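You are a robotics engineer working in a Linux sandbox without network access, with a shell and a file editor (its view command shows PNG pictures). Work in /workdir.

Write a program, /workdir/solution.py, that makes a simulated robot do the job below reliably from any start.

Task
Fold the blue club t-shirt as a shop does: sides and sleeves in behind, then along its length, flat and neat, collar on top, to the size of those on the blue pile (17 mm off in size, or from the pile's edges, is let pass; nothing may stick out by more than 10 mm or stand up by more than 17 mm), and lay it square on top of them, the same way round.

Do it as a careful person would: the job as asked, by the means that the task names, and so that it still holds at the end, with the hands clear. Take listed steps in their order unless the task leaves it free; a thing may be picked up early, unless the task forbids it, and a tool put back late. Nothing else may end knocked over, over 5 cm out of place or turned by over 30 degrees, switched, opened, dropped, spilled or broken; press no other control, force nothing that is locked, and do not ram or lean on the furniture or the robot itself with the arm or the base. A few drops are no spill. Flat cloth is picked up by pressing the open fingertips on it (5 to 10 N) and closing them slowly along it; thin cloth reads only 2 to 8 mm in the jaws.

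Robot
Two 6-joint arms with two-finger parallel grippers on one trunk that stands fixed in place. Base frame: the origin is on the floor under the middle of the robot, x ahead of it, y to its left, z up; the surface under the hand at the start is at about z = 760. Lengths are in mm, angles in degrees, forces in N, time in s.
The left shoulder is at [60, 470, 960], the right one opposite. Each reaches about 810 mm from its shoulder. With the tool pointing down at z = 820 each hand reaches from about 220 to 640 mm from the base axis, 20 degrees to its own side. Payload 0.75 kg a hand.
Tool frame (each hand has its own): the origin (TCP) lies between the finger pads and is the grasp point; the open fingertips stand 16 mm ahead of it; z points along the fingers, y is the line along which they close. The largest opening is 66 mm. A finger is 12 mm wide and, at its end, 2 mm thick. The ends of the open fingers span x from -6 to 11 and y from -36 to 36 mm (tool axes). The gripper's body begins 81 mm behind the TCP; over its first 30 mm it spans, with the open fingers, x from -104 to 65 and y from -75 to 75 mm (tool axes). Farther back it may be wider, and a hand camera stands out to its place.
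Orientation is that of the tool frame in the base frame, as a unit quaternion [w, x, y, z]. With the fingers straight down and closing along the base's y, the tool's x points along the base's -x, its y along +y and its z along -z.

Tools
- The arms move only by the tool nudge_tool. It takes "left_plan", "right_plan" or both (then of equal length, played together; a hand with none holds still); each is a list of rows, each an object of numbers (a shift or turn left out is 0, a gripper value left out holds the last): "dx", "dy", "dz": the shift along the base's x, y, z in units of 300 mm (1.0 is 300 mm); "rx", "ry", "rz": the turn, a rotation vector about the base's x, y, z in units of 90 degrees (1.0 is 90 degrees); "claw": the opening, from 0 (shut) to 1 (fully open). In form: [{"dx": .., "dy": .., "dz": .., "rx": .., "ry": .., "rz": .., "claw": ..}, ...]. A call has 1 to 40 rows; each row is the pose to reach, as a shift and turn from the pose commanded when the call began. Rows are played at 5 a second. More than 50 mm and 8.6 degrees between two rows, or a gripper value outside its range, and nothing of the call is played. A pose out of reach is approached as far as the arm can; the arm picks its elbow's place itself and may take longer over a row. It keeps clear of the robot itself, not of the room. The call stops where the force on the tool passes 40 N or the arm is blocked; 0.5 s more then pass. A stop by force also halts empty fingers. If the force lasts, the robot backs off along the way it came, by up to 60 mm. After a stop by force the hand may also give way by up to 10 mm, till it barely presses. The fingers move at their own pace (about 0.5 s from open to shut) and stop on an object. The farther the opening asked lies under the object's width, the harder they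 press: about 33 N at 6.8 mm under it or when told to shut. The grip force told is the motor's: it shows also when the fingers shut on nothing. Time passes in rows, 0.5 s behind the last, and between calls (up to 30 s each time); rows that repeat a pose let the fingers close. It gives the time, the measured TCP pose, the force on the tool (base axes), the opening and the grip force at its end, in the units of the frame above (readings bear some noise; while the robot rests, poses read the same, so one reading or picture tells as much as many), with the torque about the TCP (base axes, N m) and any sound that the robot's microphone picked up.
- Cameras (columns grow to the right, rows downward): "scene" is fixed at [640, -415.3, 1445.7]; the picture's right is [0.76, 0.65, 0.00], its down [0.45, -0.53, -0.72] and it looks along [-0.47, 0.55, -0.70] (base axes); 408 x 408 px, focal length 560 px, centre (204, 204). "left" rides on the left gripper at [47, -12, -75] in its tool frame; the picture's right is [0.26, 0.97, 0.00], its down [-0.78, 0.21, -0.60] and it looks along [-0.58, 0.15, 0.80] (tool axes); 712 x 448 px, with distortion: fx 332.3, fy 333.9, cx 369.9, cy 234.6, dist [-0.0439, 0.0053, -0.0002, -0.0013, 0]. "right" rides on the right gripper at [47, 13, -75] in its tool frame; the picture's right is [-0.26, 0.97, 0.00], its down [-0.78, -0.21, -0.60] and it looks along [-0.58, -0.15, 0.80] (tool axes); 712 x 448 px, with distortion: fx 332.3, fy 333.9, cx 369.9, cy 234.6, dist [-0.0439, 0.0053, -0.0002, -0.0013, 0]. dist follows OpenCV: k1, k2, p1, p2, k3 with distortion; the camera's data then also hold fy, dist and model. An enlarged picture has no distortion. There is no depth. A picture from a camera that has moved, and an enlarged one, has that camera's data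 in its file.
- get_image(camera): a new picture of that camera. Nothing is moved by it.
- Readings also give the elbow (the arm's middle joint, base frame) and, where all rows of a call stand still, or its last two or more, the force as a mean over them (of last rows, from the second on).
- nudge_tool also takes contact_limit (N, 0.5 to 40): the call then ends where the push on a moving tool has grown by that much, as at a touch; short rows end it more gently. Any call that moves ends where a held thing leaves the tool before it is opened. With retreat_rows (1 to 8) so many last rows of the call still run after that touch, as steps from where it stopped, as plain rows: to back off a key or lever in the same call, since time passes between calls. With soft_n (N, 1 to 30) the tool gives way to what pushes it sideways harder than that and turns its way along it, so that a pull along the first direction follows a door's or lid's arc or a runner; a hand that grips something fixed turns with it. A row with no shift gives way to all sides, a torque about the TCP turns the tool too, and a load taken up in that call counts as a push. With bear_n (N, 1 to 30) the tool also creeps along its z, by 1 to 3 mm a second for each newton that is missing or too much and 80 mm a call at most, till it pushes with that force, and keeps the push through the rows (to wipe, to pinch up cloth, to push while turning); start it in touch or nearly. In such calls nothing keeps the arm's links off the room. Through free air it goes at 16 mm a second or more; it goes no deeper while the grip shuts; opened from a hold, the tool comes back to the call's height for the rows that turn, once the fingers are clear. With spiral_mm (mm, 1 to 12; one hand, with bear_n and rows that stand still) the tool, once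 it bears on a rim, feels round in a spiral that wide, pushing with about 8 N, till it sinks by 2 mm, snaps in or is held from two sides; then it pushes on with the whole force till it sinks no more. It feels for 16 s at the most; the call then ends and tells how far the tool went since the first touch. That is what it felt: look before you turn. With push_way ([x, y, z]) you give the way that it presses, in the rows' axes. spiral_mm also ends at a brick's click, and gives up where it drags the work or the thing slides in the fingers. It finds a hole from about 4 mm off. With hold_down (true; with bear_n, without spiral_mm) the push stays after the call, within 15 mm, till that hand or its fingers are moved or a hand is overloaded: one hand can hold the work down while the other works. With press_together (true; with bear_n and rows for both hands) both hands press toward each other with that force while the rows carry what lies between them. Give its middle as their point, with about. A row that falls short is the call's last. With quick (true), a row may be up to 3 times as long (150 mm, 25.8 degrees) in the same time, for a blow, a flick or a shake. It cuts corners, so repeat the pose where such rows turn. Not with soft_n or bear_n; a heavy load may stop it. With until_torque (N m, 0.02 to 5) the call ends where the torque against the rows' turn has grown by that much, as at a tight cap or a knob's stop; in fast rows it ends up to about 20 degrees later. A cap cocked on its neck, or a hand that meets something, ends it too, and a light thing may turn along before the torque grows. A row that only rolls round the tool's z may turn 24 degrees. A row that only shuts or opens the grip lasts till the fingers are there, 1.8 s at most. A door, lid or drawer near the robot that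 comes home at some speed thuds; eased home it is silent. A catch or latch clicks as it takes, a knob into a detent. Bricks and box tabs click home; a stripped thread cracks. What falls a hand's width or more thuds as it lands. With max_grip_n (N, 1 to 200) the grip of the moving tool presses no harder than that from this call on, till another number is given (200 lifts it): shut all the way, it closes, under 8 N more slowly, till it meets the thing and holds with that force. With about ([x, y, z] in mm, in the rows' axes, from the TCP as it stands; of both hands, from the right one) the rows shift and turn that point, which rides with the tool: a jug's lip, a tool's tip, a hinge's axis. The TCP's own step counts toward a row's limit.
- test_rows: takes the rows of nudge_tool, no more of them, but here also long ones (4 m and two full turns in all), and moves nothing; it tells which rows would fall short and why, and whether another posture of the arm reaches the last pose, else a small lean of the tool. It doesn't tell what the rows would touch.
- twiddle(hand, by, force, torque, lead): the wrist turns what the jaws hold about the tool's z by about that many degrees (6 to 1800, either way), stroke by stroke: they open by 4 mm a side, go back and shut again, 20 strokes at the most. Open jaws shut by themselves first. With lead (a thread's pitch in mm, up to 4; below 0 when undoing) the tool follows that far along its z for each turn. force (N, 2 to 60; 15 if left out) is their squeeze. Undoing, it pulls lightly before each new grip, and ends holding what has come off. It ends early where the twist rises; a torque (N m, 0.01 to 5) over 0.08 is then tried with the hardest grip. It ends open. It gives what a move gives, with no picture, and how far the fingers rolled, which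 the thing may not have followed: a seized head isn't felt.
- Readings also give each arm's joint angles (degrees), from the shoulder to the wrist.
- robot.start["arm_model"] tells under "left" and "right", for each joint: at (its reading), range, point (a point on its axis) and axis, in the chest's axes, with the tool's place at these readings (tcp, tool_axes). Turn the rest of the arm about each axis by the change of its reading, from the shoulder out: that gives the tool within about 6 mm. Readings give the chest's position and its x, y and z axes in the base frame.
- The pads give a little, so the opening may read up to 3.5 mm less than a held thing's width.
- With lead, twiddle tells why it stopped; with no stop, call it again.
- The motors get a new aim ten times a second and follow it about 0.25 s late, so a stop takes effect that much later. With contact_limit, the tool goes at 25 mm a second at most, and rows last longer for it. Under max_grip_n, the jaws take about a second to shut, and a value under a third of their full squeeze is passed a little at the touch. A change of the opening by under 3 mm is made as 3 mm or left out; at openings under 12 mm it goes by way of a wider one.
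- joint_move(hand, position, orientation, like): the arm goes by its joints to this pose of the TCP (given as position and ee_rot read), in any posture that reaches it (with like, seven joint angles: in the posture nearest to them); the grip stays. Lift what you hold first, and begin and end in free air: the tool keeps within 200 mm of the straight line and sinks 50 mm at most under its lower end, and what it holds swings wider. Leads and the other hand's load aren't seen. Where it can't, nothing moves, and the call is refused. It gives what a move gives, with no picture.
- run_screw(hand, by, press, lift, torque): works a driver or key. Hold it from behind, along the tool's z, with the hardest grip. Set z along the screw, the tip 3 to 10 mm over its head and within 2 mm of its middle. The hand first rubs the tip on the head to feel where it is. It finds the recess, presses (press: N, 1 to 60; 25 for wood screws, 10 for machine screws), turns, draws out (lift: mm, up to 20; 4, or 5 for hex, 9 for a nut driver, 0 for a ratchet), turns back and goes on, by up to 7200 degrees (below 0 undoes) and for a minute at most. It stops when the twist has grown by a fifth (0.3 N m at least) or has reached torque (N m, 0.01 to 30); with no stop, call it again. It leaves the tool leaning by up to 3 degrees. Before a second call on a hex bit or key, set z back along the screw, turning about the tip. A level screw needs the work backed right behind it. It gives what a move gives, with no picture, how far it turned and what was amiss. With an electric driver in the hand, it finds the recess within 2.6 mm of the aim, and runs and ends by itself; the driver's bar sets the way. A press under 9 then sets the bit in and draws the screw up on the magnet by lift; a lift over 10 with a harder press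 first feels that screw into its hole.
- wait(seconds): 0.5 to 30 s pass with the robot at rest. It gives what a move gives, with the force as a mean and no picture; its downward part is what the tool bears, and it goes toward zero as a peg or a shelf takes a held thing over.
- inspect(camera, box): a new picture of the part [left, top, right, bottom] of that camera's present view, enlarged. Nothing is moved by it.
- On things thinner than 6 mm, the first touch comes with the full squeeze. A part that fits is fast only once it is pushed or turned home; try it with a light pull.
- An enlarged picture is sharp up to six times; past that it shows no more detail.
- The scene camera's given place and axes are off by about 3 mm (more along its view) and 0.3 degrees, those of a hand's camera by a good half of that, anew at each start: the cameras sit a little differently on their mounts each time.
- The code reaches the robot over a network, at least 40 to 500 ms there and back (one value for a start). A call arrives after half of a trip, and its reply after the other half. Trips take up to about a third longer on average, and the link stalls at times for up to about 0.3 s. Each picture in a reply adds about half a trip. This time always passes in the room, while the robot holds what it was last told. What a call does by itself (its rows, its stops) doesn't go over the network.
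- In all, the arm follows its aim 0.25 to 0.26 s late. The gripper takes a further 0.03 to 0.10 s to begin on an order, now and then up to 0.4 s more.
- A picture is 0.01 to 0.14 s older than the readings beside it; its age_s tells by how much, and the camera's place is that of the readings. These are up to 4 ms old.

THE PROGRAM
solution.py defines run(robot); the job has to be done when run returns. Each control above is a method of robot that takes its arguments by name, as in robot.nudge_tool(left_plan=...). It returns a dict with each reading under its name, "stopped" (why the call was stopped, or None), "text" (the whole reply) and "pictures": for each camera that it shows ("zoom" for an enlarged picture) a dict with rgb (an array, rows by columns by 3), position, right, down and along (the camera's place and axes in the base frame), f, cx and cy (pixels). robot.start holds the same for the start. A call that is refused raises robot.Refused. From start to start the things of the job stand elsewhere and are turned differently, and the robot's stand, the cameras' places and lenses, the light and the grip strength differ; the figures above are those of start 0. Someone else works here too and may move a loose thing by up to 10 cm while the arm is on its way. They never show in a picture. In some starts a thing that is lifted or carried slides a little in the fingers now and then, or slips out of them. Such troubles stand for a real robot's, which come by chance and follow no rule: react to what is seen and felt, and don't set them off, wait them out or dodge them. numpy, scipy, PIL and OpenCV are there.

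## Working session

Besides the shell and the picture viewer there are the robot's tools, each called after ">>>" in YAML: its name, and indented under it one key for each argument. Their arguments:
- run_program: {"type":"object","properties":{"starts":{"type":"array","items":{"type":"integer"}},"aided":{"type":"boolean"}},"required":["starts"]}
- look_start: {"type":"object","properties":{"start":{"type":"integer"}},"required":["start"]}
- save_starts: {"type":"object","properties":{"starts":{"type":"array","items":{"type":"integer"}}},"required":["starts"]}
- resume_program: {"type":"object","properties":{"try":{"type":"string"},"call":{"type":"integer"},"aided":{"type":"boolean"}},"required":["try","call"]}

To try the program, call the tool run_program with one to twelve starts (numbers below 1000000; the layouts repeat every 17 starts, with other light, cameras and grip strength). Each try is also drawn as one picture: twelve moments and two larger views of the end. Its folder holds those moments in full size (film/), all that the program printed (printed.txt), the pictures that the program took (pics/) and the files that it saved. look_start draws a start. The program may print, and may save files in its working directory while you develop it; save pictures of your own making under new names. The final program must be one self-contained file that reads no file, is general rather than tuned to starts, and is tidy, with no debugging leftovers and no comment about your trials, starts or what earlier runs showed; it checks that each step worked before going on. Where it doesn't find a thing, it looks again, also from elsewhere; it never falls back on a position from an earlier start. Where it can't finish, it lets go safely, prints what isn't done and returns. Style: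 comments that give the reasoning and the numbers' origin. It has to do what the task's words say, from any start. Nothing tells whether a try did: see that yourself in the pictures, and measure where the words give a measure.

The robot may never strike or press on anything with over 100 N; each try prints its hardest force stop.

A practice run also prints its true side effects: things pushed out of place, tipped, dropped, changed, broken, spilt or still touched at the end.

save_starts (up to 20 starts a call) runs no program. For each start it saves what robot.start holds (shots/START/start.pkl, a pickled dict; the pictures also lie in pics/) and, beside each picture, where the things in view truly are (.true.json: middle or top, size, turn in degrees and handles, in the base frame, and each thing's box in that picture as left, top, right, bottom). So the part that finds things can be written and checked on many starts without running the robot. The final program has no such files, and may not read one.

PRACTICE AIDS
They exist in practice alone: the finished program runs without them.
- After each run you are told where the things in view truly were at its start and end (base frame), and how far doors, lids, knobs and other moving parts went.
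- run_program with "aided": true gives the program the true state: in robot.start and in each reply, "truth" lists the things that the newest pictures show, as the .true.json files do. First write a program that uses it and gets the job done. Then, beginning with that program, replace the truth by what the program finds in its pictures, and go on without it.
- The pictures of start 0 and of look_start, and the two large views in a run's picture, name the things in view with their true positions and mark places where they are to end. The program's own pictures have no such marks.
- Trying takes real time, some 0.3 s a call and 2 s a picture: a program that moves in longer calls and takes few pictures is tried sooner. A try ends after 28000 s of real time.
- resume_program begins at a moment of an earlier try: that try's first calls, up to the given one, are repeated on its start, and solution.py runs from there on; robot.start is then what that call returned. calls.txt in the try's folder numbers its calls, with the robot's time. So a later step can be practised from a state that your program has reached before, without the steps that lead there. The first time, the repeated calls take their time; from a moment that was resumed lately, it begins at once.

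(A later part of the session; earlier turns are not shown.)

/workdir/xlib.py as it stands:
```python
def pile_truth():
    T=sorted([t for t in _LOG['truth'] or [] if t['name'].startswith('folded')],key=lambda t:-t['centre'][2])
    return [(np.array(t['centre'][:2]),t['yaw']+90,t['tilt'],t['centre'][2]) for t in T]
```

View /workdir/v/m.png

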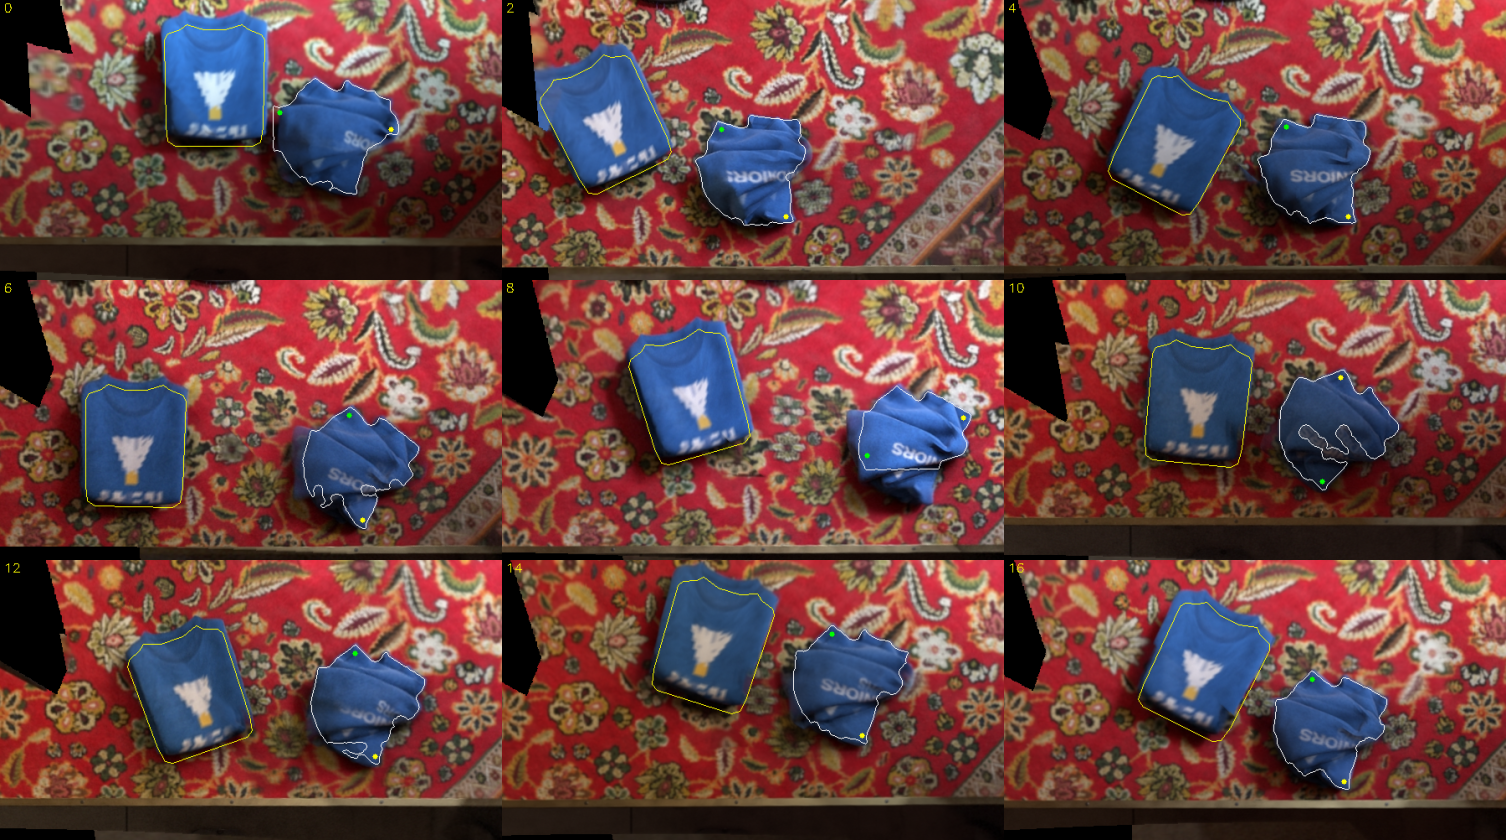

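```bash
cd /workdir && ls && wc -l src/*.py && cat mk.sh && cat src/a_head.py src/b_view.py
```

```text
exp.py
lib0.py
mk.sh
mont.py
o0.py
off.py
old_c_arm.py
old_c_arm2.py
old_xlib.py
pics
runs
shots
solution.py
src
start0
t1.py
t_lag.py
t_map.py
t_reach.py
t_survey.py
v
xlib.py
   62 src/a_head.py
  241 src/b_view.py
  303 src/c_arm.py
  176 src/d_sight.py
   67 src/dbg.py
  849 total
#!/bin/bash
# builds the practice program: library + debugging aids + experiment
cd /workdir; cat src/[a-z]_*.py src/dbg.py xlib.py ${1:-exp.py} > solution.py; python3 -c "import ast;ast.parse(open('/workdir/solution.py').read())"; date
import numpy as np
import cv2
from scipy import ndimage
from scipy.optimize import least_squares
from scipy.spatial.transform import Rotation

HANDS = ("left", "right")
TABLE_Z = 760.0
UP = np.array([0.0, 0.0, 1.0])


def unit(v):
    v = np.asarray(v, float)
    return v / max(np.linalg.norm(v), 1e-9)


def norm(v):
    return float(np.linalg.norm(v))


def rot(vector):
    """Rotation matrix of a rotation vector in radians."""
    return cv2.Rodrigues(np.asarray(vector, float))[0]


def rotvec(matrix):
    return Rotation.from_matrix(matrix).as_rotvec()


def at(xy, height=0.0):
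    """The point so far above the table."""
    return np.array([xy[0], xy[1], TABLE_Z + height])


def across(v):
    """A plane vector turned a quarter turn to the left."""
    return np.array([-v[1], v[0]])


def heading(degrees):
    return np.array([np.cos(np.radians(degrees)), np.sin(np.radians(degrees))])


def bearing(v):
    return float(np.degrees(np.arctan2(v[1], v[0])))


def wrap(degrees):
    return (degrees + 180.0) % 360.0 - 180.0


def disc(radius):
    return cv2.getStructuringElement(cv2.MORPH_ELLIPSE, (2 * radius + 1,) * 2)


def grow(mask, radius):
    return cv2.dilate(mask.astype(np.uint8), disc(radius)) > 0


def shrink(mask, radius):
    return cv2.erode(mask.astype(np.uint8), disc(radius)) > 0


# ---------------------------------------------------------------- pictures

# Top views are drawn on one grid over the table: rows run along x, columns along y.
CELL = 1.5
GRID_ORIGIN = np.array([150.0, -810.0])
GRID_SHAPE = (520, 1000)

# Outlines of the fingers in the left camera, as tangents (right, down); the right
# camera is its mirror image. They are drawn a little wide, as the mounts vary.
OPEN_FINGERS = (
    [(-1.3, -0.27), (-0.30, -0.335), (-0.30, -0.21), (-0.90, 0.78), (-1.3, 0.78)],
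    [(0.325, -0.175), (0.262, -0.07), (0.435, 0.78), (1.3, 0.78), (1.3, 0.30), (0.87, 0.13)],
)
SHUT_FINGERS = (
    [(0.01, -0.26), (-0.30, -0.13), (-0.52, -0.16), (-0.67, -0.07), (-0.79, 0.20), (-0.80, 0.38),
     (-1.1, 0.78), (1.0, 0.78), (0.91, 0.35), (0.82, 0.13), (0.46, 0.05)],
)


def to_cells(xy):
    """Table coordinates to (column, row) of the grid."""
    return ((np.asarray(xy, float)[..., :2] - GRID_ORIGIN) / CELL)[..., ::-1]


def from_cells(cells):
    return np.asarray(cells, float)[..., ::-1] * CELL + GRID_ORIGIN


GRID_XY = from_cells(np.dstack(np.meshgrid(np.arange(GRID_SHAPE[1]),
                                           np.arange(GRID_SHAPE[0])))).astype(np.float32)


def blueness(rgb):
    """How much of a pixel's colour is blue over red, -1 to 1, whatever its brightness."""
    rgb = rgb.astype(np.float32)
    return (rgb[..., 2] - rgb[..., 0]) / (rgb[..., 2] + rgb[..., 0] + 16.0)


class View:
    """One picture with its camera; place and axes are corrected once it has been located."""

    def __init__(self, picture, camera, opening=None):
        self.camera = camera
        self.rgb = np.asarray(picture["rgb"])
        self.told_place = np.array(picture["position"], float)
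        axes = np.array([picture["right"], picture["down"], picture["along"]], float).T
        self.told_axes = Rotation.from_matrix(axes).as_matrix()
        self.place, self.axes = self.told_place.copy(), self.told_axes.copy()
        self.focal = np.array([picture["f"], picture.get("fy", picture["f"])], float)
        self.centre = np.array([picture["cx"], picture["cy"]], float)
        self.dist = np.array(picture.get("dist", np.zeros(5)), float)
        self.located = False
        self.clear = np.ones(self.rgb.shape[:2], np.uint8)
        if opening is not None:
            for outline in OPEN_FINGERS if opening > 60 else SHUT_FINGERS + OPEN_FINGERS * (opening > 12):
                outline = np.array(outline) * (1 if camera == "left" else -1, 1)
                cv2.fillPoly(self.clear, [np.int32(np.round(self.pixels(outline)))], 0)

    def pixels(self, tangents):
        x, y = tangents[..., 0], tangents[..., 1]
        k1, k2, p1, p2, k3 = self.dist.astype(x.dtype)
        r2 = np.minimum(x * x + y * y, 3.0)
        gain = 1 + r2 * (k1 + r2 * (k2 + r2 * k3))
        u = x * gain + 2 * p1 * x * y + p2 * (r2 + 2 * x * x)
        v = y * gain + 2 * p2 * x * y + p1 * (r2 + 2 * y * y)
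        return np.stack([u, v], -1) * self.focal.astype(x.dtype) + self.centre.astype(x.dtype)

    def tangents(self, points):
        """Directions of base-frame points in the camera; points behind it land far outside."""
        points = np.asarray(points)
        local = (points - self.place.astype(points.dtype)) @ self.axes.astype(points.dtype)
        return np.where(local[..., 2:] > 5, local[..., :2] / np.maximum(local[..., 2:], 5), 3)

    def project(self, points):
        return self.pixels(self.tangents(points))

    def rays(self, pixels):
        matrix = np.array([[self.focal[0], 0, self.centre[0]], [0, self.focal[1], self.centre[1]], [0, 0, 1]])
        flat = cv2.undistortPoints(np.asarray(pixels, float).reshape(-1, 1, 2), matrix, self.dist)[:, 0]
        return np.c_[flat, np.ones(len(flat))] @ self.axes.T

    def on_plane(self, pixels, height=0.0):
        rays = self.rays(pixels)
        return (self.place + rays * ((TABLE_Z + height - self.place[2]) / rays[:, 2:]))[:, :2]

    def from_above(self, height=0.0):
        """The picture redrawn on the grid: colours, what is seen, and mm per pixel there."""
        points = np.dstack([GRID_XY, np.full(GRID_SHAPE, TABLE_Z + height, np.float32)])
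        uv = np.ascontiguousarray(self.project(points), np.float32)
        colours = cv2.remap(self.rgb, uv, None, cv2.INTER_LINEAR)
        seen = cv2.remap(self.clear * 255, uv, None, cv2.INTER_LINEAR) > 250
        offset = points - self.place.astype(np.float32)
        reach = np.linalg.norm(offset, axis=2)
        depth = np.maximum(offset @ self.axes[:, 2].astype(np.float32), 1)
        coarse = np.sqrt(depth ** 3 / max(self.place[2] - TABLE_Z - height, 1)) / self.focal[0]
        return colours, seen & (reach < 4 * (self.place[2] - TABLE_Z)), coarse.astype(np.float32)

    def pattern(self):
        """The table cover's pattern from above, free of the lighting, and where it shows."""
        colours, seen, coarse = self.from_above()
        smooth = cv2.GaussianBlur(colours, (0, 0), 1.0)
        blue = shrink(blueness(smooth) > 0.15, 3)
        lit = cv2.blur(smooth.max(2), (9, 9)) > 14
        seen = shrink(seen & lit & ~grow(blue, 7), 1) & (coarse < 4.5)
        weight = seen.astype(np.float32)
        green = np.log(smooth[..., 1].astype(np.float32) + 12)
        mean = cv2.GaussianBlur(green * weight, (0, 0), 6) / (cv2.GaussianBlur(weight, (0, 0), 6) + 1e-6)
        return (green - mean) * weight, seen, coarse


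def match_patches(pattern, seen, reference, known, search, half=14, most=110):
    """Pairs of table points that show the same piece of pattern in two top views."""
    size = (2 * half + 1,) * 2
    whole = cv2.blur(seen.astype(np.float32), size) > 0.97
    whole &= cv2.blur(pattern * pattern, size) > 0.08 ** 2
    whole &= cv2.blur(known.astype(np.float32), size) > 0.8
    margin = half + search
    whole[:margin] = whole[-margin - 1:] = whole[:, :margin] = whole[:, -margin - 1:] = False
    stride = max(6, int(np.sqrt(whole.sum() / most)))
    pairs = []
    for row, col in np.argwhere(whole[::stride, ::stride]) * stride:
        patch = pattern[row - half:row + half + 1, col - half:col + half + 1]
        area = reference[row - margin:row + margin + 1, col - margin:col + margin + 1]
        score = cv2.matchTemplate(area, patch, cv2.TM_CCOEFF_NORMED)
        _, best, _, (u, v) = cv2.minMaxLoc(score)
        if best < 0.55 or not (0 < u < 2 * search and 0 < v < 2 * search):
            continue
        du = (score[v, u + 1] - score[v, u - 1]) / (2 * (2 * best - score[v, u + 1] - score[v, u - 1]) + 1e-9)
        dv = (score[v + 1, u] - score[v - 1, u]) / (2 * (2 * best - score[v + 1, u] - score[v - 1, u]) + 1e-9)
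        pairs.append([(col, row), (col + u + du - search, row + v + dv - search)])
    return from_cells(np.array(pairs, float).reshape(-1, 2, 2))


def consistent(pairs, tolerance):
    """The pairs that one mapping between two views of a plane explains."""
    if len(pairs) < 8:
        return pairs[:0]
    _, good = cv2.findHomography(pairs[:, 0], pairs[:, 1], cv2.RANSAC, tolerance)
    good = np.zeros(len(pairs), bool) if good is None else good[:, 0] > 0
    return pairs[good] if good.sum() >= max(8, 0.3 * len(pairs)) else pairs[:0]


def local_rays(view, xy):
    return (np.c_[xy, np.full(len(xy), TABLE_Z)] - view.place) @ view.axes


def hit_table(place, axes, rays):
    rays = rays @ axes.T
    return place[:2] + rays[:, :2] * ((TABLE_Z - place[2]) / rays[:, 2:])


class TableMap:
    """The pattern of the table cover as a map, on which every later picture is located.

    The arms' readings are degrees off, which is centimetres on the table; the
    pattern gives a camera's place to about a millimetre.
    """

    def __init__(self, views):
        for search, tolerance in ((40, 5.0), (10, 2.5), (4, 1.5)):
            links = self.adjust(views, search, tolerance)
        self.sum = np.zeros(GRID_SHAPE, np.float32)
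        self.weight = np.zeros(GRID_SHAPE, np.float32)
        for view, count in zip(views, links):
            view.located = count >= 25
            if view.located:
                self.add(view)

    @staticmethod
    def adjust(views, search, tolerance):
        """Move all cameras till their pictures agree; the told poses are weak anchors."""
        tops = [view.pattern() for view in views]
        ties, links = [], np.zeros(len(views), int)
        for i in range(len(views)):
            for j in range(i):
                pairs = consistent(match_patches(*tops[i][:2], *tops[j][:2], search, most=50), tolerance)
                if len(pairs):
                    ties.append((i, j, local_rays(views[i], pairs[:, 0]), local_rays(views[j], pairs[:, 1])))
                    links[[i, j]] += len(pairs)
        # Errors of the told poses as the robot's description gives them (mm, radians).
        slack = np.array([[3] * 3 + [0.005] * 3 if v.camera == "scene" else [7] * 3 + [0.07] * 3 for v in views])

        now = np.array([np.r_[v.place - v.told_place, rotvec(v.axes @ v.told_axes.T)] for v in views])

        def poses(x):
            moves = now + x.reshape(-1, 6) * slack
            return [(v.told_place + d[:3], rot(d[3:]) @ v.told_axes) for v, d in zip(views, moves)]

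        def misfit(x):
            cameras = poses(x)
            gaps = [(hit_table(*cameras[i], a) - hit_table(*cameras[j], b)).ravel() for i, j, a, b in ties]
            return np.concatenate([gap / np.sqrt(1 + np.abs(gap)) for gap in gaps] + [x + (now / slack).ravel()])

        for view, pose in zip(views, poses(least_squares(misfit, np.zeros(now.size), max_nfev=15).x)):
            view.place, view.axes = pose
        return links

    def add(self, view, only_new=False):
        pattern, seen, coarse = view.pattern()
        weight = seen / np.maximum(coarse, 1.0) ** 4
        if only_new:
            weight[self.weight > 0] *= 0.05
        self.sum += pattern * weight
        self.weight += weight

    def locate(self, view, search=30):
        """Correct a view's pose by the map; it keeps its predicted pose if too little pattern shows."""
        reference = self.sum / (self.weight + 1e-9)
        place, axes = view.place, view.axes
        slack = np.array([6.0] * 3 + [0.03] * 3)
        for reach, tolerance in ((search, 4.0), (5, 1.5)):
            pattern, seen, _ = view.pattern()
            pairs = consistent(match_patches(pattern, seen, reference, self.weight > 0, reach), tolerance)
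            if len(pairs) < 12:
                view.place, view.axes = place, axes
                return False
            rays = local_rays(view, pairs[:, 0])

            def misfit(x):
                d = x * slack
                return np.r_[(hit_table(place + d[:3], rot(d[3:]) @ axes, rays) - pairs[:, 1]).ravel(), x]

            fit = least_squares(misfit, np.zeros(6))
            view.place, view.axes = place + (fit.x * slack)[:3], rot((fit.x * slack)[3:]) @ axes
        view.located = True
        return True


def top_view(views, height=0.0):
    """One picture from above, each spot taken from the views that show it best."""
    total = np.zeros(GRID_SHAPE + (3,), np.float32)
    weights = np.zeros(GRID_SHAPE, np.float32)
    for view in views:
        colours, seen, coarse = view.from_above(height)
        inward = np.minimum(cv2.distanceTransform(seen.astype(np.uint8), cv2.DIST_L2, 3) / 15, 1)
        weight = inward ** 2 / np.maximum(coarse, 0.7) ** 6
        total += colours * weight[..., None]
        weights += weight
    return (total / (weights[..., None] + 1e-12)).astype(np.uint8), weights > 0
```

```bash
cd /workdir && cat src/c_arm.py src/d_sight.py
```

```text
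# ---------------------------------------------------------------- arms

TIP = np.array([2.5, 0.0, 16.0])   # middle of the fingertips in the tool frame
JAWS = 66.0
# Front corners of the gripper's body, from the fingertips (tool axes).
BODY = np.array([[x, y, -97.0] for x in (-106.0, 63.0) for y in (-75.0, 75.0)])
# Friction holds the three big joints still while their aim is within this much of them.
PLAY = np.radians([0.27, 0.62, 0.55])
UPPER_ARM_KINK = 11.3   # the line shoulder-elbow leans this much more than the shoulder joint reads


def tool_axes(facing, lean=0.0):
    """Fingers level on the table; the tool leans by `lean` degrees, its tips toward `facing`.

    The hand camera looks toward `facing` too, and the fingers close across it.
    """
    ahead = np.r_[heading(facing), 0.0]
    z = -UP * np.cos(np.radians(lean)) + ahead * np.sin(np.radians(lean))
    y = np.cross(UP, ahead)
    return np.array([np.cross(y, z), y, z]).T


class Pose:
    """Where the fingertips truly are to be, with the tool's axes and the opening in mm."""

    def __init__(self, tip, axes, opening=None):
        self.tip, self.axes, self.opening = np.array(tip, float), axes, opening

    def shifted(self, by, opening=None):
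        return Pose(self.tip + by, self.axes, opening)

    def steps_to(self, other, step, turn):
        angle = np.degrees(norm(rotvec(other.axes @ self.axes.T)))
        return int(np.ceil(max(1, norm(other.tip - self.tip) / step, angle / turn)))

    def toward(self, other, share):
        turn = rot(rotvec(other.axes @ self.axes.T) * share)
        opening = other.opening
        if opening is not None and self.opening is not None:
            opening = self.opening + (opening - self.opening) * share
        return Pose(self.tip + (other.tip - self.tip) * share, turn @ self.axes, opening)


class Arm:
    """One arm's geometry, and the gap between its readings and the truth."""

    def __init__(self, name, start):
        self.name = name
        model = start["arm_model"][name]
        points = np.array(model["point"]) + start["chest position"]
        self.shoulder = points[1]
        self.upper, self.fore = norm(points[3] - points[1]), norm(points[5] - points[3])
        self.hand = norm(np.array(model["tcp"]) + start["chest position"] - points[5])
        self.most_shoulder, self.most_bend = model["range"][1][1], model["range"][5][1]
        self.sightings = []
        self.moves = 0
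        self.read(start)
        self.aim = Pose(self.tcp, self.axes)   # the robot's aim, as a reading
        self.strain = np.zeros(3)              # where in its play each big joint rests
        self.offset = np.zeros(6)              # the usual gap from reading to aim, play apart
        self.rest = np.zeros(6)                # that gap after the last move

    def read(self, reply):
        w, x, y, z = reply[self.name + "_ee_rot"]
        self.tcp = np.array(reply[self.name + "_position"], float)
        self.axes = Rotation.from_quat([x, y, z, w]).as_matrix()
        self.opening = reply[self.name + "_grip_width"]

    def jacobian(self, tcp, axes):
        """How the tool moves and turns with each of the six joints, elbow up."""
        wrist = tcp - axes[:, 2] * self.hand
        out = unit(wrist - self.shoulder)
        span = min(norm(wrist - self.shoulder), self.upper + self.fore - 0.1)
        pitch = unit([-out[1], out[0], 0.0])
        along = (self.upper ** 2 - self.fore ** 2 + span ** 2) / (2 * span)
        elbow = self.shoulder + out * along + np.cross(out, pitch) * np.sqrt(self.upper ** 2 - along ** 2)
        forearm = unit(wrist - elbow)
        bend = np.cross(forearm, axes[:, 2])
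        bend = unit(bend * np.sign(bend @ pitch + 0.3 * norm(bend)) + 0.05 * pitch)
        points = np.array([self.shoulder, self.shoulder, elbow, wrist, wrist, wrist])
        directions = np.array([UP, pitch, pitch, forearm, bend, axes[:, 2]])
        return np.vstack([np.cross(directions, tcp - points).T, directions.T])

    def aims_for(self, readings, offset):
        """Aims that bring the tool to these readings: each joint is led on by its play."""
        aims, last = [], self.tcp - self.axes[:, 2] * self.hand
        for pose in readings:
            jacobian = self.jacobian(pose.tip, pose.axes)[:, :3]
            wrist = pose.tip - pose.axes[:, 2] * self.hand
            levers = jacobian[:3] + np.cross(jacobian[3:].T, wrist - pose.tip).T
            turns = np.linalg.solve(levers.T @ levers + 10.0 ** 2 * np.eye(3), levers.T @ (wrist - last))
            moving = np.abs(turns) * np.linalg.norm(levers, axis=0) > 0.7
            self.strain = np.where(moving, PLAY * np.sign(turns), self.strain)
            lead = jacobian @ self.strain + offset
            aims.append(Pose(pose.tip + lead[:3], rot(lead[3:]) @ pose.axes, pose.opening))
            last = wrist
        return aims

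    def arrived(self, aim, offset, trust):
        """Learn from where a move has ended. Without an aim, the robot has put its own back at the tool."""
        self.moves += 1
        self.aim = aim or Pose(self.tcp, self.axes)
        jacobian = self.jacobian(self.tcp, self.axes)
        gap = np.r_[self.aim.tip - self.tcp, rotvec(self.aim.axes @ self.axes.T)]
        if aim is None:
            offset = self.offset = np.zeros(6)
        usual = gap - jacobian[:, :3] @ self.strain
        self.offset = self.offset + trust * (usual - self.offset) * (aim is not None)
        self.strain = np.clip(np.linalg.lstsq(jacobian, gap - offset, rcond=None)[0][:3], -PLAY, PLAY)
        self.rest = gap - jacobian[:, :3] @ self.strain

    def carried(self, pose, shift):
        """The pose shifted a little by the big joints alone, so that the wrist's play stays out of it."""
        jacobian = self.jacobian(self.tcp, self.axes)[:, :3]
        levers = jacobian[:3] + np.cross(jacobian[3:].T, self.axes @ TIP).T
        turns = np.linalg.solve(levers.T @ levers + 30.0 ** 2 * np.eye(3), levers.T @ shift)
        return Pose(pose.tip + levers @ turns, rot(jacobian[3:] @ turns) @ pose.axes)

    def note(self, view):
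        """Learn from a located picture how far the tool is from its reading."""
        turn = view.axes @ view.told_axes.T
        shift = view.place + turn @ (self.tcp - view.told_place) - self.tcp
        scale = np.array([2.0] * 3 + [0.012] * 3)   # how well a picture tells it (mm, radians)
        rows = self.jacobian(self.tcp, self.axes) / scale[:, None]
        self.sightings.append((self.tcp, self.moves, rows.T @ rows, rows.T @ (np.r_[shift, rotvec(turn)] / scale)))

    def error(self, tcp, axes):
        """Shift and turn from reading to truth, as joint offsets fitted to near and recent sightings."""
        if not self.sightings:
            return np.zeros(6)
        places, moves, normals, sides = map(np.array, zip(*self.sightings[-40:]))
        weights = (0.5 + np.linalg.norm(places - tcp, axis=1) / 100 + 0.3 * np.minimum(self.moves - moves, 3)) ** -2
        offsets = np.linalg.solve(np.eye(6) / 0.04 ** 2 + np.tensordot(weights, normals, 1), weights @ sides)
        return self.jacobian(tcp, axes) @ offsets

    def truth_of(self, tcp, axes, opening=None):
        error = self.error(tcp, axes)
        axes = rot(error[3:]) @ axes
        return Pose(tcp + error[:3] + axes @ TIP, axes, opening)

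    def reading_for(self, pose):
        """The reading at which the tool truly has this pose."""
        tcp = pose.tip - pose.axes @ TIP
        error = self.error(tcp, pose.axes)
        error = self.error(tcp - error[:3], rot(-error[3:]) @ pose.axes)
        return tcp - error[:3], rot(-error[3:]) @ pose.axes

    def spare(self, tip, axes):
        """Degrees (or mm of clearance) left to the nearest limit, for a stack of tool axes."""
        error = self.error(tip - axes[0] @ TIP, axes[0])
        pointing = axes[:, :, 2] @ rot(-error[3:]).T
        wrist = tip - error[:3] - axes @ TIP - pointing * self.hand - self.shoulder
        span, radius = np.linalg.norm(wrist, axis=1), np.linalg.norm(wrist[:, :2], axis=1)
        cosine = (self.upper ** 2 - self.fore ** 2 + span ** 2) / (2 * span * self.upper)
        upper = np.arctan2(radius, wrist[:, 2]) - np.arccos(np.minimum(cosine, 1))
        elbow = self.upper * np.c_[wrist[:, :2] * (np.sin(upper) / radius)[:, None], np.cos(upper)]
        bend = np.degrees(np.arccos(np.clip(np.sum((wrist - elbow) * pointing, 1) / self.fore, -1, 1)))
        clearance = tip[2] + (axes @ BODY.T)[:, 2].min(1) - TABLE_Z
        # Kept in hand: 12 mm of stretch, 1.5 degrees at the shoulder, 6 at the wrist,
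        # 10 from the straight wrist (where its joints flip), and 8 mm under the gripper's body.
        return np.min([(self.upper + self.fore - 12 - span) / 5, bend - 10, self.most_bend - 6 - bend, clearance - 8,
                       self.most_shoulder - 1.5 - np.degrees(upper) + UPPER_ARM_KINK], 0)

    def leaned(self, pose, way=None, extra=0.0):
        """The pose, leaned toward `way` (degrees; else away from the shoulder) no more than the arm
        needs to reach it, and what is then spare."""
        way = bearing(pose.tip - self.shoulder) if way is None else way
        turns = np.outer(np.radians(np.arange(0, 110, 1.0)), np.r_[-across(heading(way)), 0])
        axes = Rotation.from_rotvec(turns).as_matrix() @ pose.axes
        spare = self.spare(pose.tip, axes) - extra
        best = np.argmax(np.minimum(spare, 0))
        return Pose(pose.tip, axes[best], pose.opening), spare[best]

    def within_reach(self, pose):
        """The pose with the lean that it needs; if no lean will do, it is drawn in toward the shoulder."""
        inward = np.r_[unit((self.shoulder - pose.tip)[:2]), 0.0]
        for short in range(0, 300, 3):
            near, spare = self.leaned(pose.shifted(inward * short, pose.opening))
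            if spare >= 0:
                break
        return near

    def upright(self, tip, opening=None, turn=0.0):
        """Fingers down at `tip`, turned so much from the way that the arm points."""
        return Pose(tip, tool_axes(bearing(tip - self.shoulder) + turn), opening)

    def level(self, tip, facing=None):
        """A pose with both fingertips at the height of `tip`, facing as near to `facing` as
        the arm can; None where that is out of reach."""
        straight = bearing(tip - self.shoulder)
        turn = 0.0 if facing is None else wrap(facing - straight)
        for share in np.linspace(1, 0, 1 + int(abs(turn) / 4 + 0.99)):
            pose, spare = self.leaned(self.upright(tip, None, turn * share), straight + turn * share, 0.5)
            if spare >= 0:
                return pose
        return None


class Trouble(Exception):
    """A step has not worked; what lies on the table has to be looked at afresh."""


class Rig:
    """Both arms and their cameras."""

    def __init__(self, robot):
        self.robot = robot
        self.arms = {hand: Arm(hand, robot.start) for hand in HANDS}
        self.map = None

    def pose(self, hand):
        """Where the hand truly is."""
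        arm = self.arms[hand]
        return arm.truth_of(arm.tcp, arm.axes, arm.opening)

    def send(self, rows, **options):
        """One call of the arms' tool; the rows are aims, for each hand."""
        arguments = {}
        for hand in rows[0]:
            start = self.arms[hand].aim
            arguments[hand + "_plan"] = plan = []
            for pose in (row[hand] for row in rows):
                values = np.r_[(pose.tip - start.tip) / 300, rotvec(pose.axes @ start.axes.T) / (np.pi / 2)]
                plan.append(dict(zip(("dx", "dy", "dz", "rx", "ry", "rz"), map(float, values))))
                if pose.opening is not None:
                    plan[-1]["claw"] = float(np.clip(pose.opening / JAWS, 0, 1))
        reply = self.robot.nudge_tool(**arguments, **options)
        for arm in self.arms.values():
            arm.read(reply)
        return reply

    def play(self, plans, fine=False, **options):
        """Play rows of true poses, as many for each hand. Fine moves go on from the last one's error."""
        offsets = {hand: self.arms[hand].rest if fine else self.arms[hand].offset for hand in plans}
        aims = {}
        for hand, plan in plans.items():
            arm = self.arms[hand]
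            aims[hand] = arm.aims_for([Pose(*arm.reading_for(pose), pose.opening) for pose in plan], offsets[hand])
        rows, last = [], {hand: self.arms[hand].aim for hand in plans}
        for poses in zip(*aims.values()):   # no step may pass 50 mm or 8.6 degrees
            row = dict(zip(plans, poses))
            parts = max(last[hand].steps_to(row[hand], 49.5, 8.5) for hand in plans)
            rows += [{hand: last[hand].toward(row[hand], (i + 1) / parts) for hand in plans} for i in range(parts)]
            last = row
        for first in range(0, len(rows), 40):
            part = rows[first:first + 40]
            reply = self.send(part, **options)
            for hand in plans:
                arm, aim = self.arms[hand], Pose(part[-1][hand].tip, part[-1][hand].axes)
                lost = reply["stopped"] or norm(aim.tip - arm.tcp - arm.offset[:3]) > 40
                # Only a free arm tells its usual error; the first moves and a limit of reach tell most.
                free = arm.opening > 20 and not fine and first + 40 >= len(rows)
                trust = 1.0 if hand + " hand out of reach" in reply["text"] else max(0.25, 1 / (1.3 + arm.moves)) * free
                arm.arrived(None if lost else aim, offsets[hand], trust)
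            if reply["stopped"]:
                raise Trouble("a move was stopped: %s" % reply["stopped"])

    def go(self, paths, step=42.0, turn=7.5, stay=0, **options):
        """Lead the hands through their waypoints, in step with each other, leaning them as reach demands."""
        paths = {hand: [self.pose(hand)] + [self.arms[hand].within_reach(pose) for pose in
                                            (path if isinstance(path, list) else [path])]
                 for hand, path in paths.items()}
        plans = {hand: [] for hand in paths}
        for leg in range(len(next(iter(paths.values()))) - 1):
            count = max(path[leg].steps_to(path[leg + 1], step, turn) for path in paths.values())
            for hand, path in paths.items():
                plans[hand] += [self.arms[hand].within_reach(path[leg].toward(path[leg + 1], (i + 1) / count))
                                for i in range(count)]
        self.play({hand: plan + plan[-1:] * stay for hand, plan in plans.items()}, **options)

    def settle(self, tips, tolerance=2.0, tries=2):
        """Friction leaves the fingertips some millimetres off: move on by what is missing."""
        for _ in range(tries):
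            plans = {}
            for hand, tip in tips.items():
                now = self.pose(hand)
                if norm(tip - now.tip) > tolerance:
                    plans[hand] = [self.arms[hand].carried(now, (tip - now.tip) * share) for share in (0.6, 1.0)]
            if not plans:
                break
            self.play(plans, fine=True)

    def grip(self, hands, opening):
        """Move the fingers alone."""
        self.send([{hand: self.arms[hand].aim.shifted(0, opening) for hand in hands}])

    def view(self, hand, picture):
        """A hand camera's picture, with its pose as far as the arm's errors are known."""
        arm = self.arms[hand]
        view = View(picture, hand, arm.opening)
        error = arm.error(arm.tcp, arm.axes)
        turn = rot(error[3:])
        view.place = arm.tcp + error[:3] + turn @ (view.told_place - arm.tcp)
        view.axes = turn @ view.told_axes
        return view

    def look(self, hand):
        view = self.view(hand, self.robot.get_image(camera=hand)["pictures"][hand])
        if self.map is not None and self.map.locate(view):
            self.arms[hand].note(view)
        return view


# ---------------------------------------------------------------- what lies on the table

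BLUE = 0.15   # the shirts' blueness is over 0.3 even in shade; that of the cover and the print is under 0.05

# Shapes are in mm: (toward the collar, to the left of that). The pile's were measured on its top shirt.
PILE_TOP = 42.0
PILE_LENGTH, PILE_WIDTH = 222.0, 180.0


def mirrored(half):
    """A whole outline from its left half."""
    half = np.array(half, float)
    return np.vstack([half, half[::-1] * (1, -1)])


PILE_OUTLINE = mirrored([(-110, 70), (-102, 83), (-75, 87), (80, 90), (90, 84), (99, 61), (108, 50), (98, 20)])
PILE_PRINT = mirrored([(-80, 12), (-55, 12), (2, 36)])


def cells_in(polygon):
    mask = np.zeros(GRID_SHAPE, np.uint8)
    cv2.fillPoly(mask, [np.int32(np.round(to_cells(polygon) * 8))], 1, shift=3)
    return mask > 0


def sample(image, xy):
    """Values of a top view at table points."""
    cells = to_cells(xy)
    return ndimage.map_coordinates(image.astype(np.float32), [cells[..., 1], cells[..., 0]], order=1, mode="nearest")


def depth_in(mask):
    """Distance from the mask's rim in mm, positive inside."""
    inside, outside = (cv2.distanceTransform(m.astype(np.uint8), cv2.DIST_L2, 5) for m in (mask, ~mask))
    return np.where(mask, inside - 0.5, 0.5 - outside) * CELL


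def largest_part(mask):
    count, labels, stats, _ = cv2.connectedComponentsWithStats(mask.astype(np.uint8))
    return labels == 1 + np.argmax(stats[1:, cv2.CC_STAT_AREA]) if count > 1 else mask


def along_rim(polygon, spacing=6.0):
    """Evenly spaced points on a polygon."""
    pieces = zip(polygon, np.roll(polygon, -1, 0))
    return np.vstack([np.linspace(a, b, max(1, int(norm(b - a) / spacing)), endpoint=False) for a, b in pieces])


class Frame:
    """A place on the table with a heading in degrees."""

    def __init__(self, origin, angle):
        self.origin, self.angle = np.array(origin, float), float(angle)
        self.axes = np.array([heading(angle), across(heading(angle))])

    def __call__(self, points):
        return self.origin + np.asarray(points, float) @ self.axes

    def local(self, xy):
        return (np.asarray(xy, float)[..., :2] - self.origin) @ self.axes.T


def search_shape(evidence, polygon, angles, holes=(), rim=18.0):
    """The frame in which a polygon covers most of the evidence (-1 to 1) and has least of it around."""
    coarse = 4
    small = cv2.resize(evidence.astype(np.float32), None, fx=1 / coarse, fy=1 / coarse, interpolation=cv2.INTER_AREA)
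    size = CELL * coarse
    half = int((np.linalg.norm(polygon, axis=1).max() + rim) / size) + 2
    best = (-np.inf, None)
    for angle in angles:
        kernel = np.zeros((2 * half + 1,) * 2, np.uint8)
        outlines = [np.int32(np.round((Frame((0, 0), angle)(p)[:, ::-1] / size + half - 0.01) * 8)) for p in [polygon, *holes]]
        cv2.fillPoly(kernel, outlines, 1, shift=3)
        weights = 2.0 * kernel - grow(kernel, int(rim / size))
        _, score, _, cell = cv2.minMaxLoc(cv2.filter2D(small, -1, np.float32(weights), borderType=cv2.BORDER_CONSTANT))
        if score / np.abs(weights).sum() > best[0]:
            best = (score / np.abs(weights).sum(), Frame(from_cells((np.array(cell) + 0.5) * coarse - 0.5), angle))
    return best


def snap(frame, points, mask, seen, scale=3.0):
    """Move a frame till its points lie on the mask's rim; points far from the rim count little."""
    depth, known = depth_in(mask), shrink(seen, 3)

    def moved(x):
        return Frame(frame.origin + x[:2] * 10, frame.angle + x[2] * 3)

    points = points[sample(known, frame(points)) > 0.5]
    if len(points) < 10:
        return frame
    return moved(least_squares(lambda x: sample(depth, moved(x)(points)), np.zeros(3), loss="cauchy",
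                               f_scale=scale, diff_step=None, x_scale=1.0, jac="3-point").x)


def table_edge(views):
    """The x at which the red cover begins; the table's edge runs along y."""
    colours, seen = top_view(views)
    colours = colours.astype(np.float32) + 5
    red = (colours[..., 0] > 2 * colours[..., 1]) & (colours[..., 0] > 1.6 * colours[..., 2])
    middle = np.abs(GRID_XY[0, :, 1] - 150) < 350
    share = red[:, middle].sum(1) / np.maximum(seen[:, middle].sum(1), 50)
    covered = np.flatnonzero(ndimage.minimum_filter1d(share, 15, origin=-7) > 0.04)
    if not len(covered):
        raise Trouble("the table's edge is not in view")
    return float(GRID_XY[covered[0], 0, 0])


def blue_in(views, height):
    """Where the views show blue at this height, and where they show anything."""
    colours, seen = top_view(views, height)
    return (blueness(cv2.GaussianBlur(colours, (0, 0), 0.8)) > BLUE) & seen, seen


def find_pile(views):
    """The frame of the pile's top shirt, by its outline and its print; None if it is not in view."""
    blue, seen = blue_in(views, PILE_TOP - 5)
    score, frame = search_shape(2.0 * blue - seen, PILE_OUTLINE, range(0, 360, 5), [PILE_PRINT])
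    if score < 0.62:
        return None
    solid = ndimage.binary_fill_holes(shrink(grow(blue, 5), 5))
    return snap(frame, along_rim(PILE_OUTLINE), solid, seen)


class Sight:
    """The loose shirt from above: its outline, and its print."""

    def __init__(self, views, pile, height=6.0):
        self.views = views
        votes = np.zeros(GRID_SHAPE, np.float32)
        self.seen = np.zeros(GRID_SHAPE, bool)
        for view in views:
            colours, seen, coarse = view.from_above(height)
            if pile is not None:
                seen &= ~self.behind(pile, view, height)
            blue = blueness(cv2.GaussianBlur(colours, (0, 0), 0.8)) > BLUE
            # A raised fold hides cover from one side only, so cover that is seen outweighs blue.
            votes += seen * np.where(blue, 1.0, -4.0) / np.maximum(coarse, 0.7) ** 3
            self.seen |= seen
        self.blue = grow(shrink(votes > 0, 1), 1)
        # The print is white: gaps of its size within the blue are cloth too.
        self.cloth = ndimage.binary_fill_holes(largest_part(shrink(grow(self.blue, 4), 4)))
        self.area = self.cloth.sum() * CELL ** 2
        self.points = GRID_XY[self.cloth].astype(float)
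        self.depth = depth_in(self.cloth)

    @staticmethod
    def behind(pile, view, height):
        """The cells that the pile hides from a camera; its lower shirt may stand out by 15 mm."""
        corners = pile(mirrored([(-PILE_LENGTH / 2 - 12, PILE_WIDTH / 2 + 15), (PILE_LENGTH / 2 + 15, PILE_WIDTH / 2 + 15)]))
        above = view.place[2] - TABLE_Z
        shadow = view.place[:2] + (corners - view.place[:2]) * (above - height) / (above - PILE_TOP)
        return cells_in(cv2.convexHull(np.float32(np.vstack([corners, shadow])))[:, 0])

    def tip(self, way, inset=15.0):
        """The spot just inside the cloth's farthest end in this direction, and the way that end points."""
        inner = self.points[sample(self.depth, self.points) > 4]
        end = inner[np.argmax(inner @ way)]
        near = self.points[np.linalg.norm(self.points - end, axis=1) < 40]
        out = unit(end - near.mean(0))
        return end - out * (inset - 5), out

    def ends(self):
        """The two tips that lie farthest apart, the left one first."""
        hull = cv2.convexHull(np.float32(self.points))[:, 0].astype(float)
        gaps = hull[:, None] - hull
        way = unit(gaps[np.unravel_index(np.argmax(np.linalg.norm(gaps, axis=2)), gaps.shape[:2])])
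        way = way * np.sign(way[1] or 1)
        return self.tip(way), self.tip(-way)

    def agrees(self, view, pile, spot):
        """Whether a closer picture still shows the cloth round this spot where it was."""
        close = Sight([view], pile)
        zone = close.seen & self.seen & (np.linalg.norm(GRID_XY - spot[:2].astype(np.float32), axis=2) < 90)
        wrong = zone & ((close.blue & (self.depth < -14)) | (~close.blue & shrink(self.blue, 8)))
        return wrong.sum() < 0.12 * zone.sum() + 30
```

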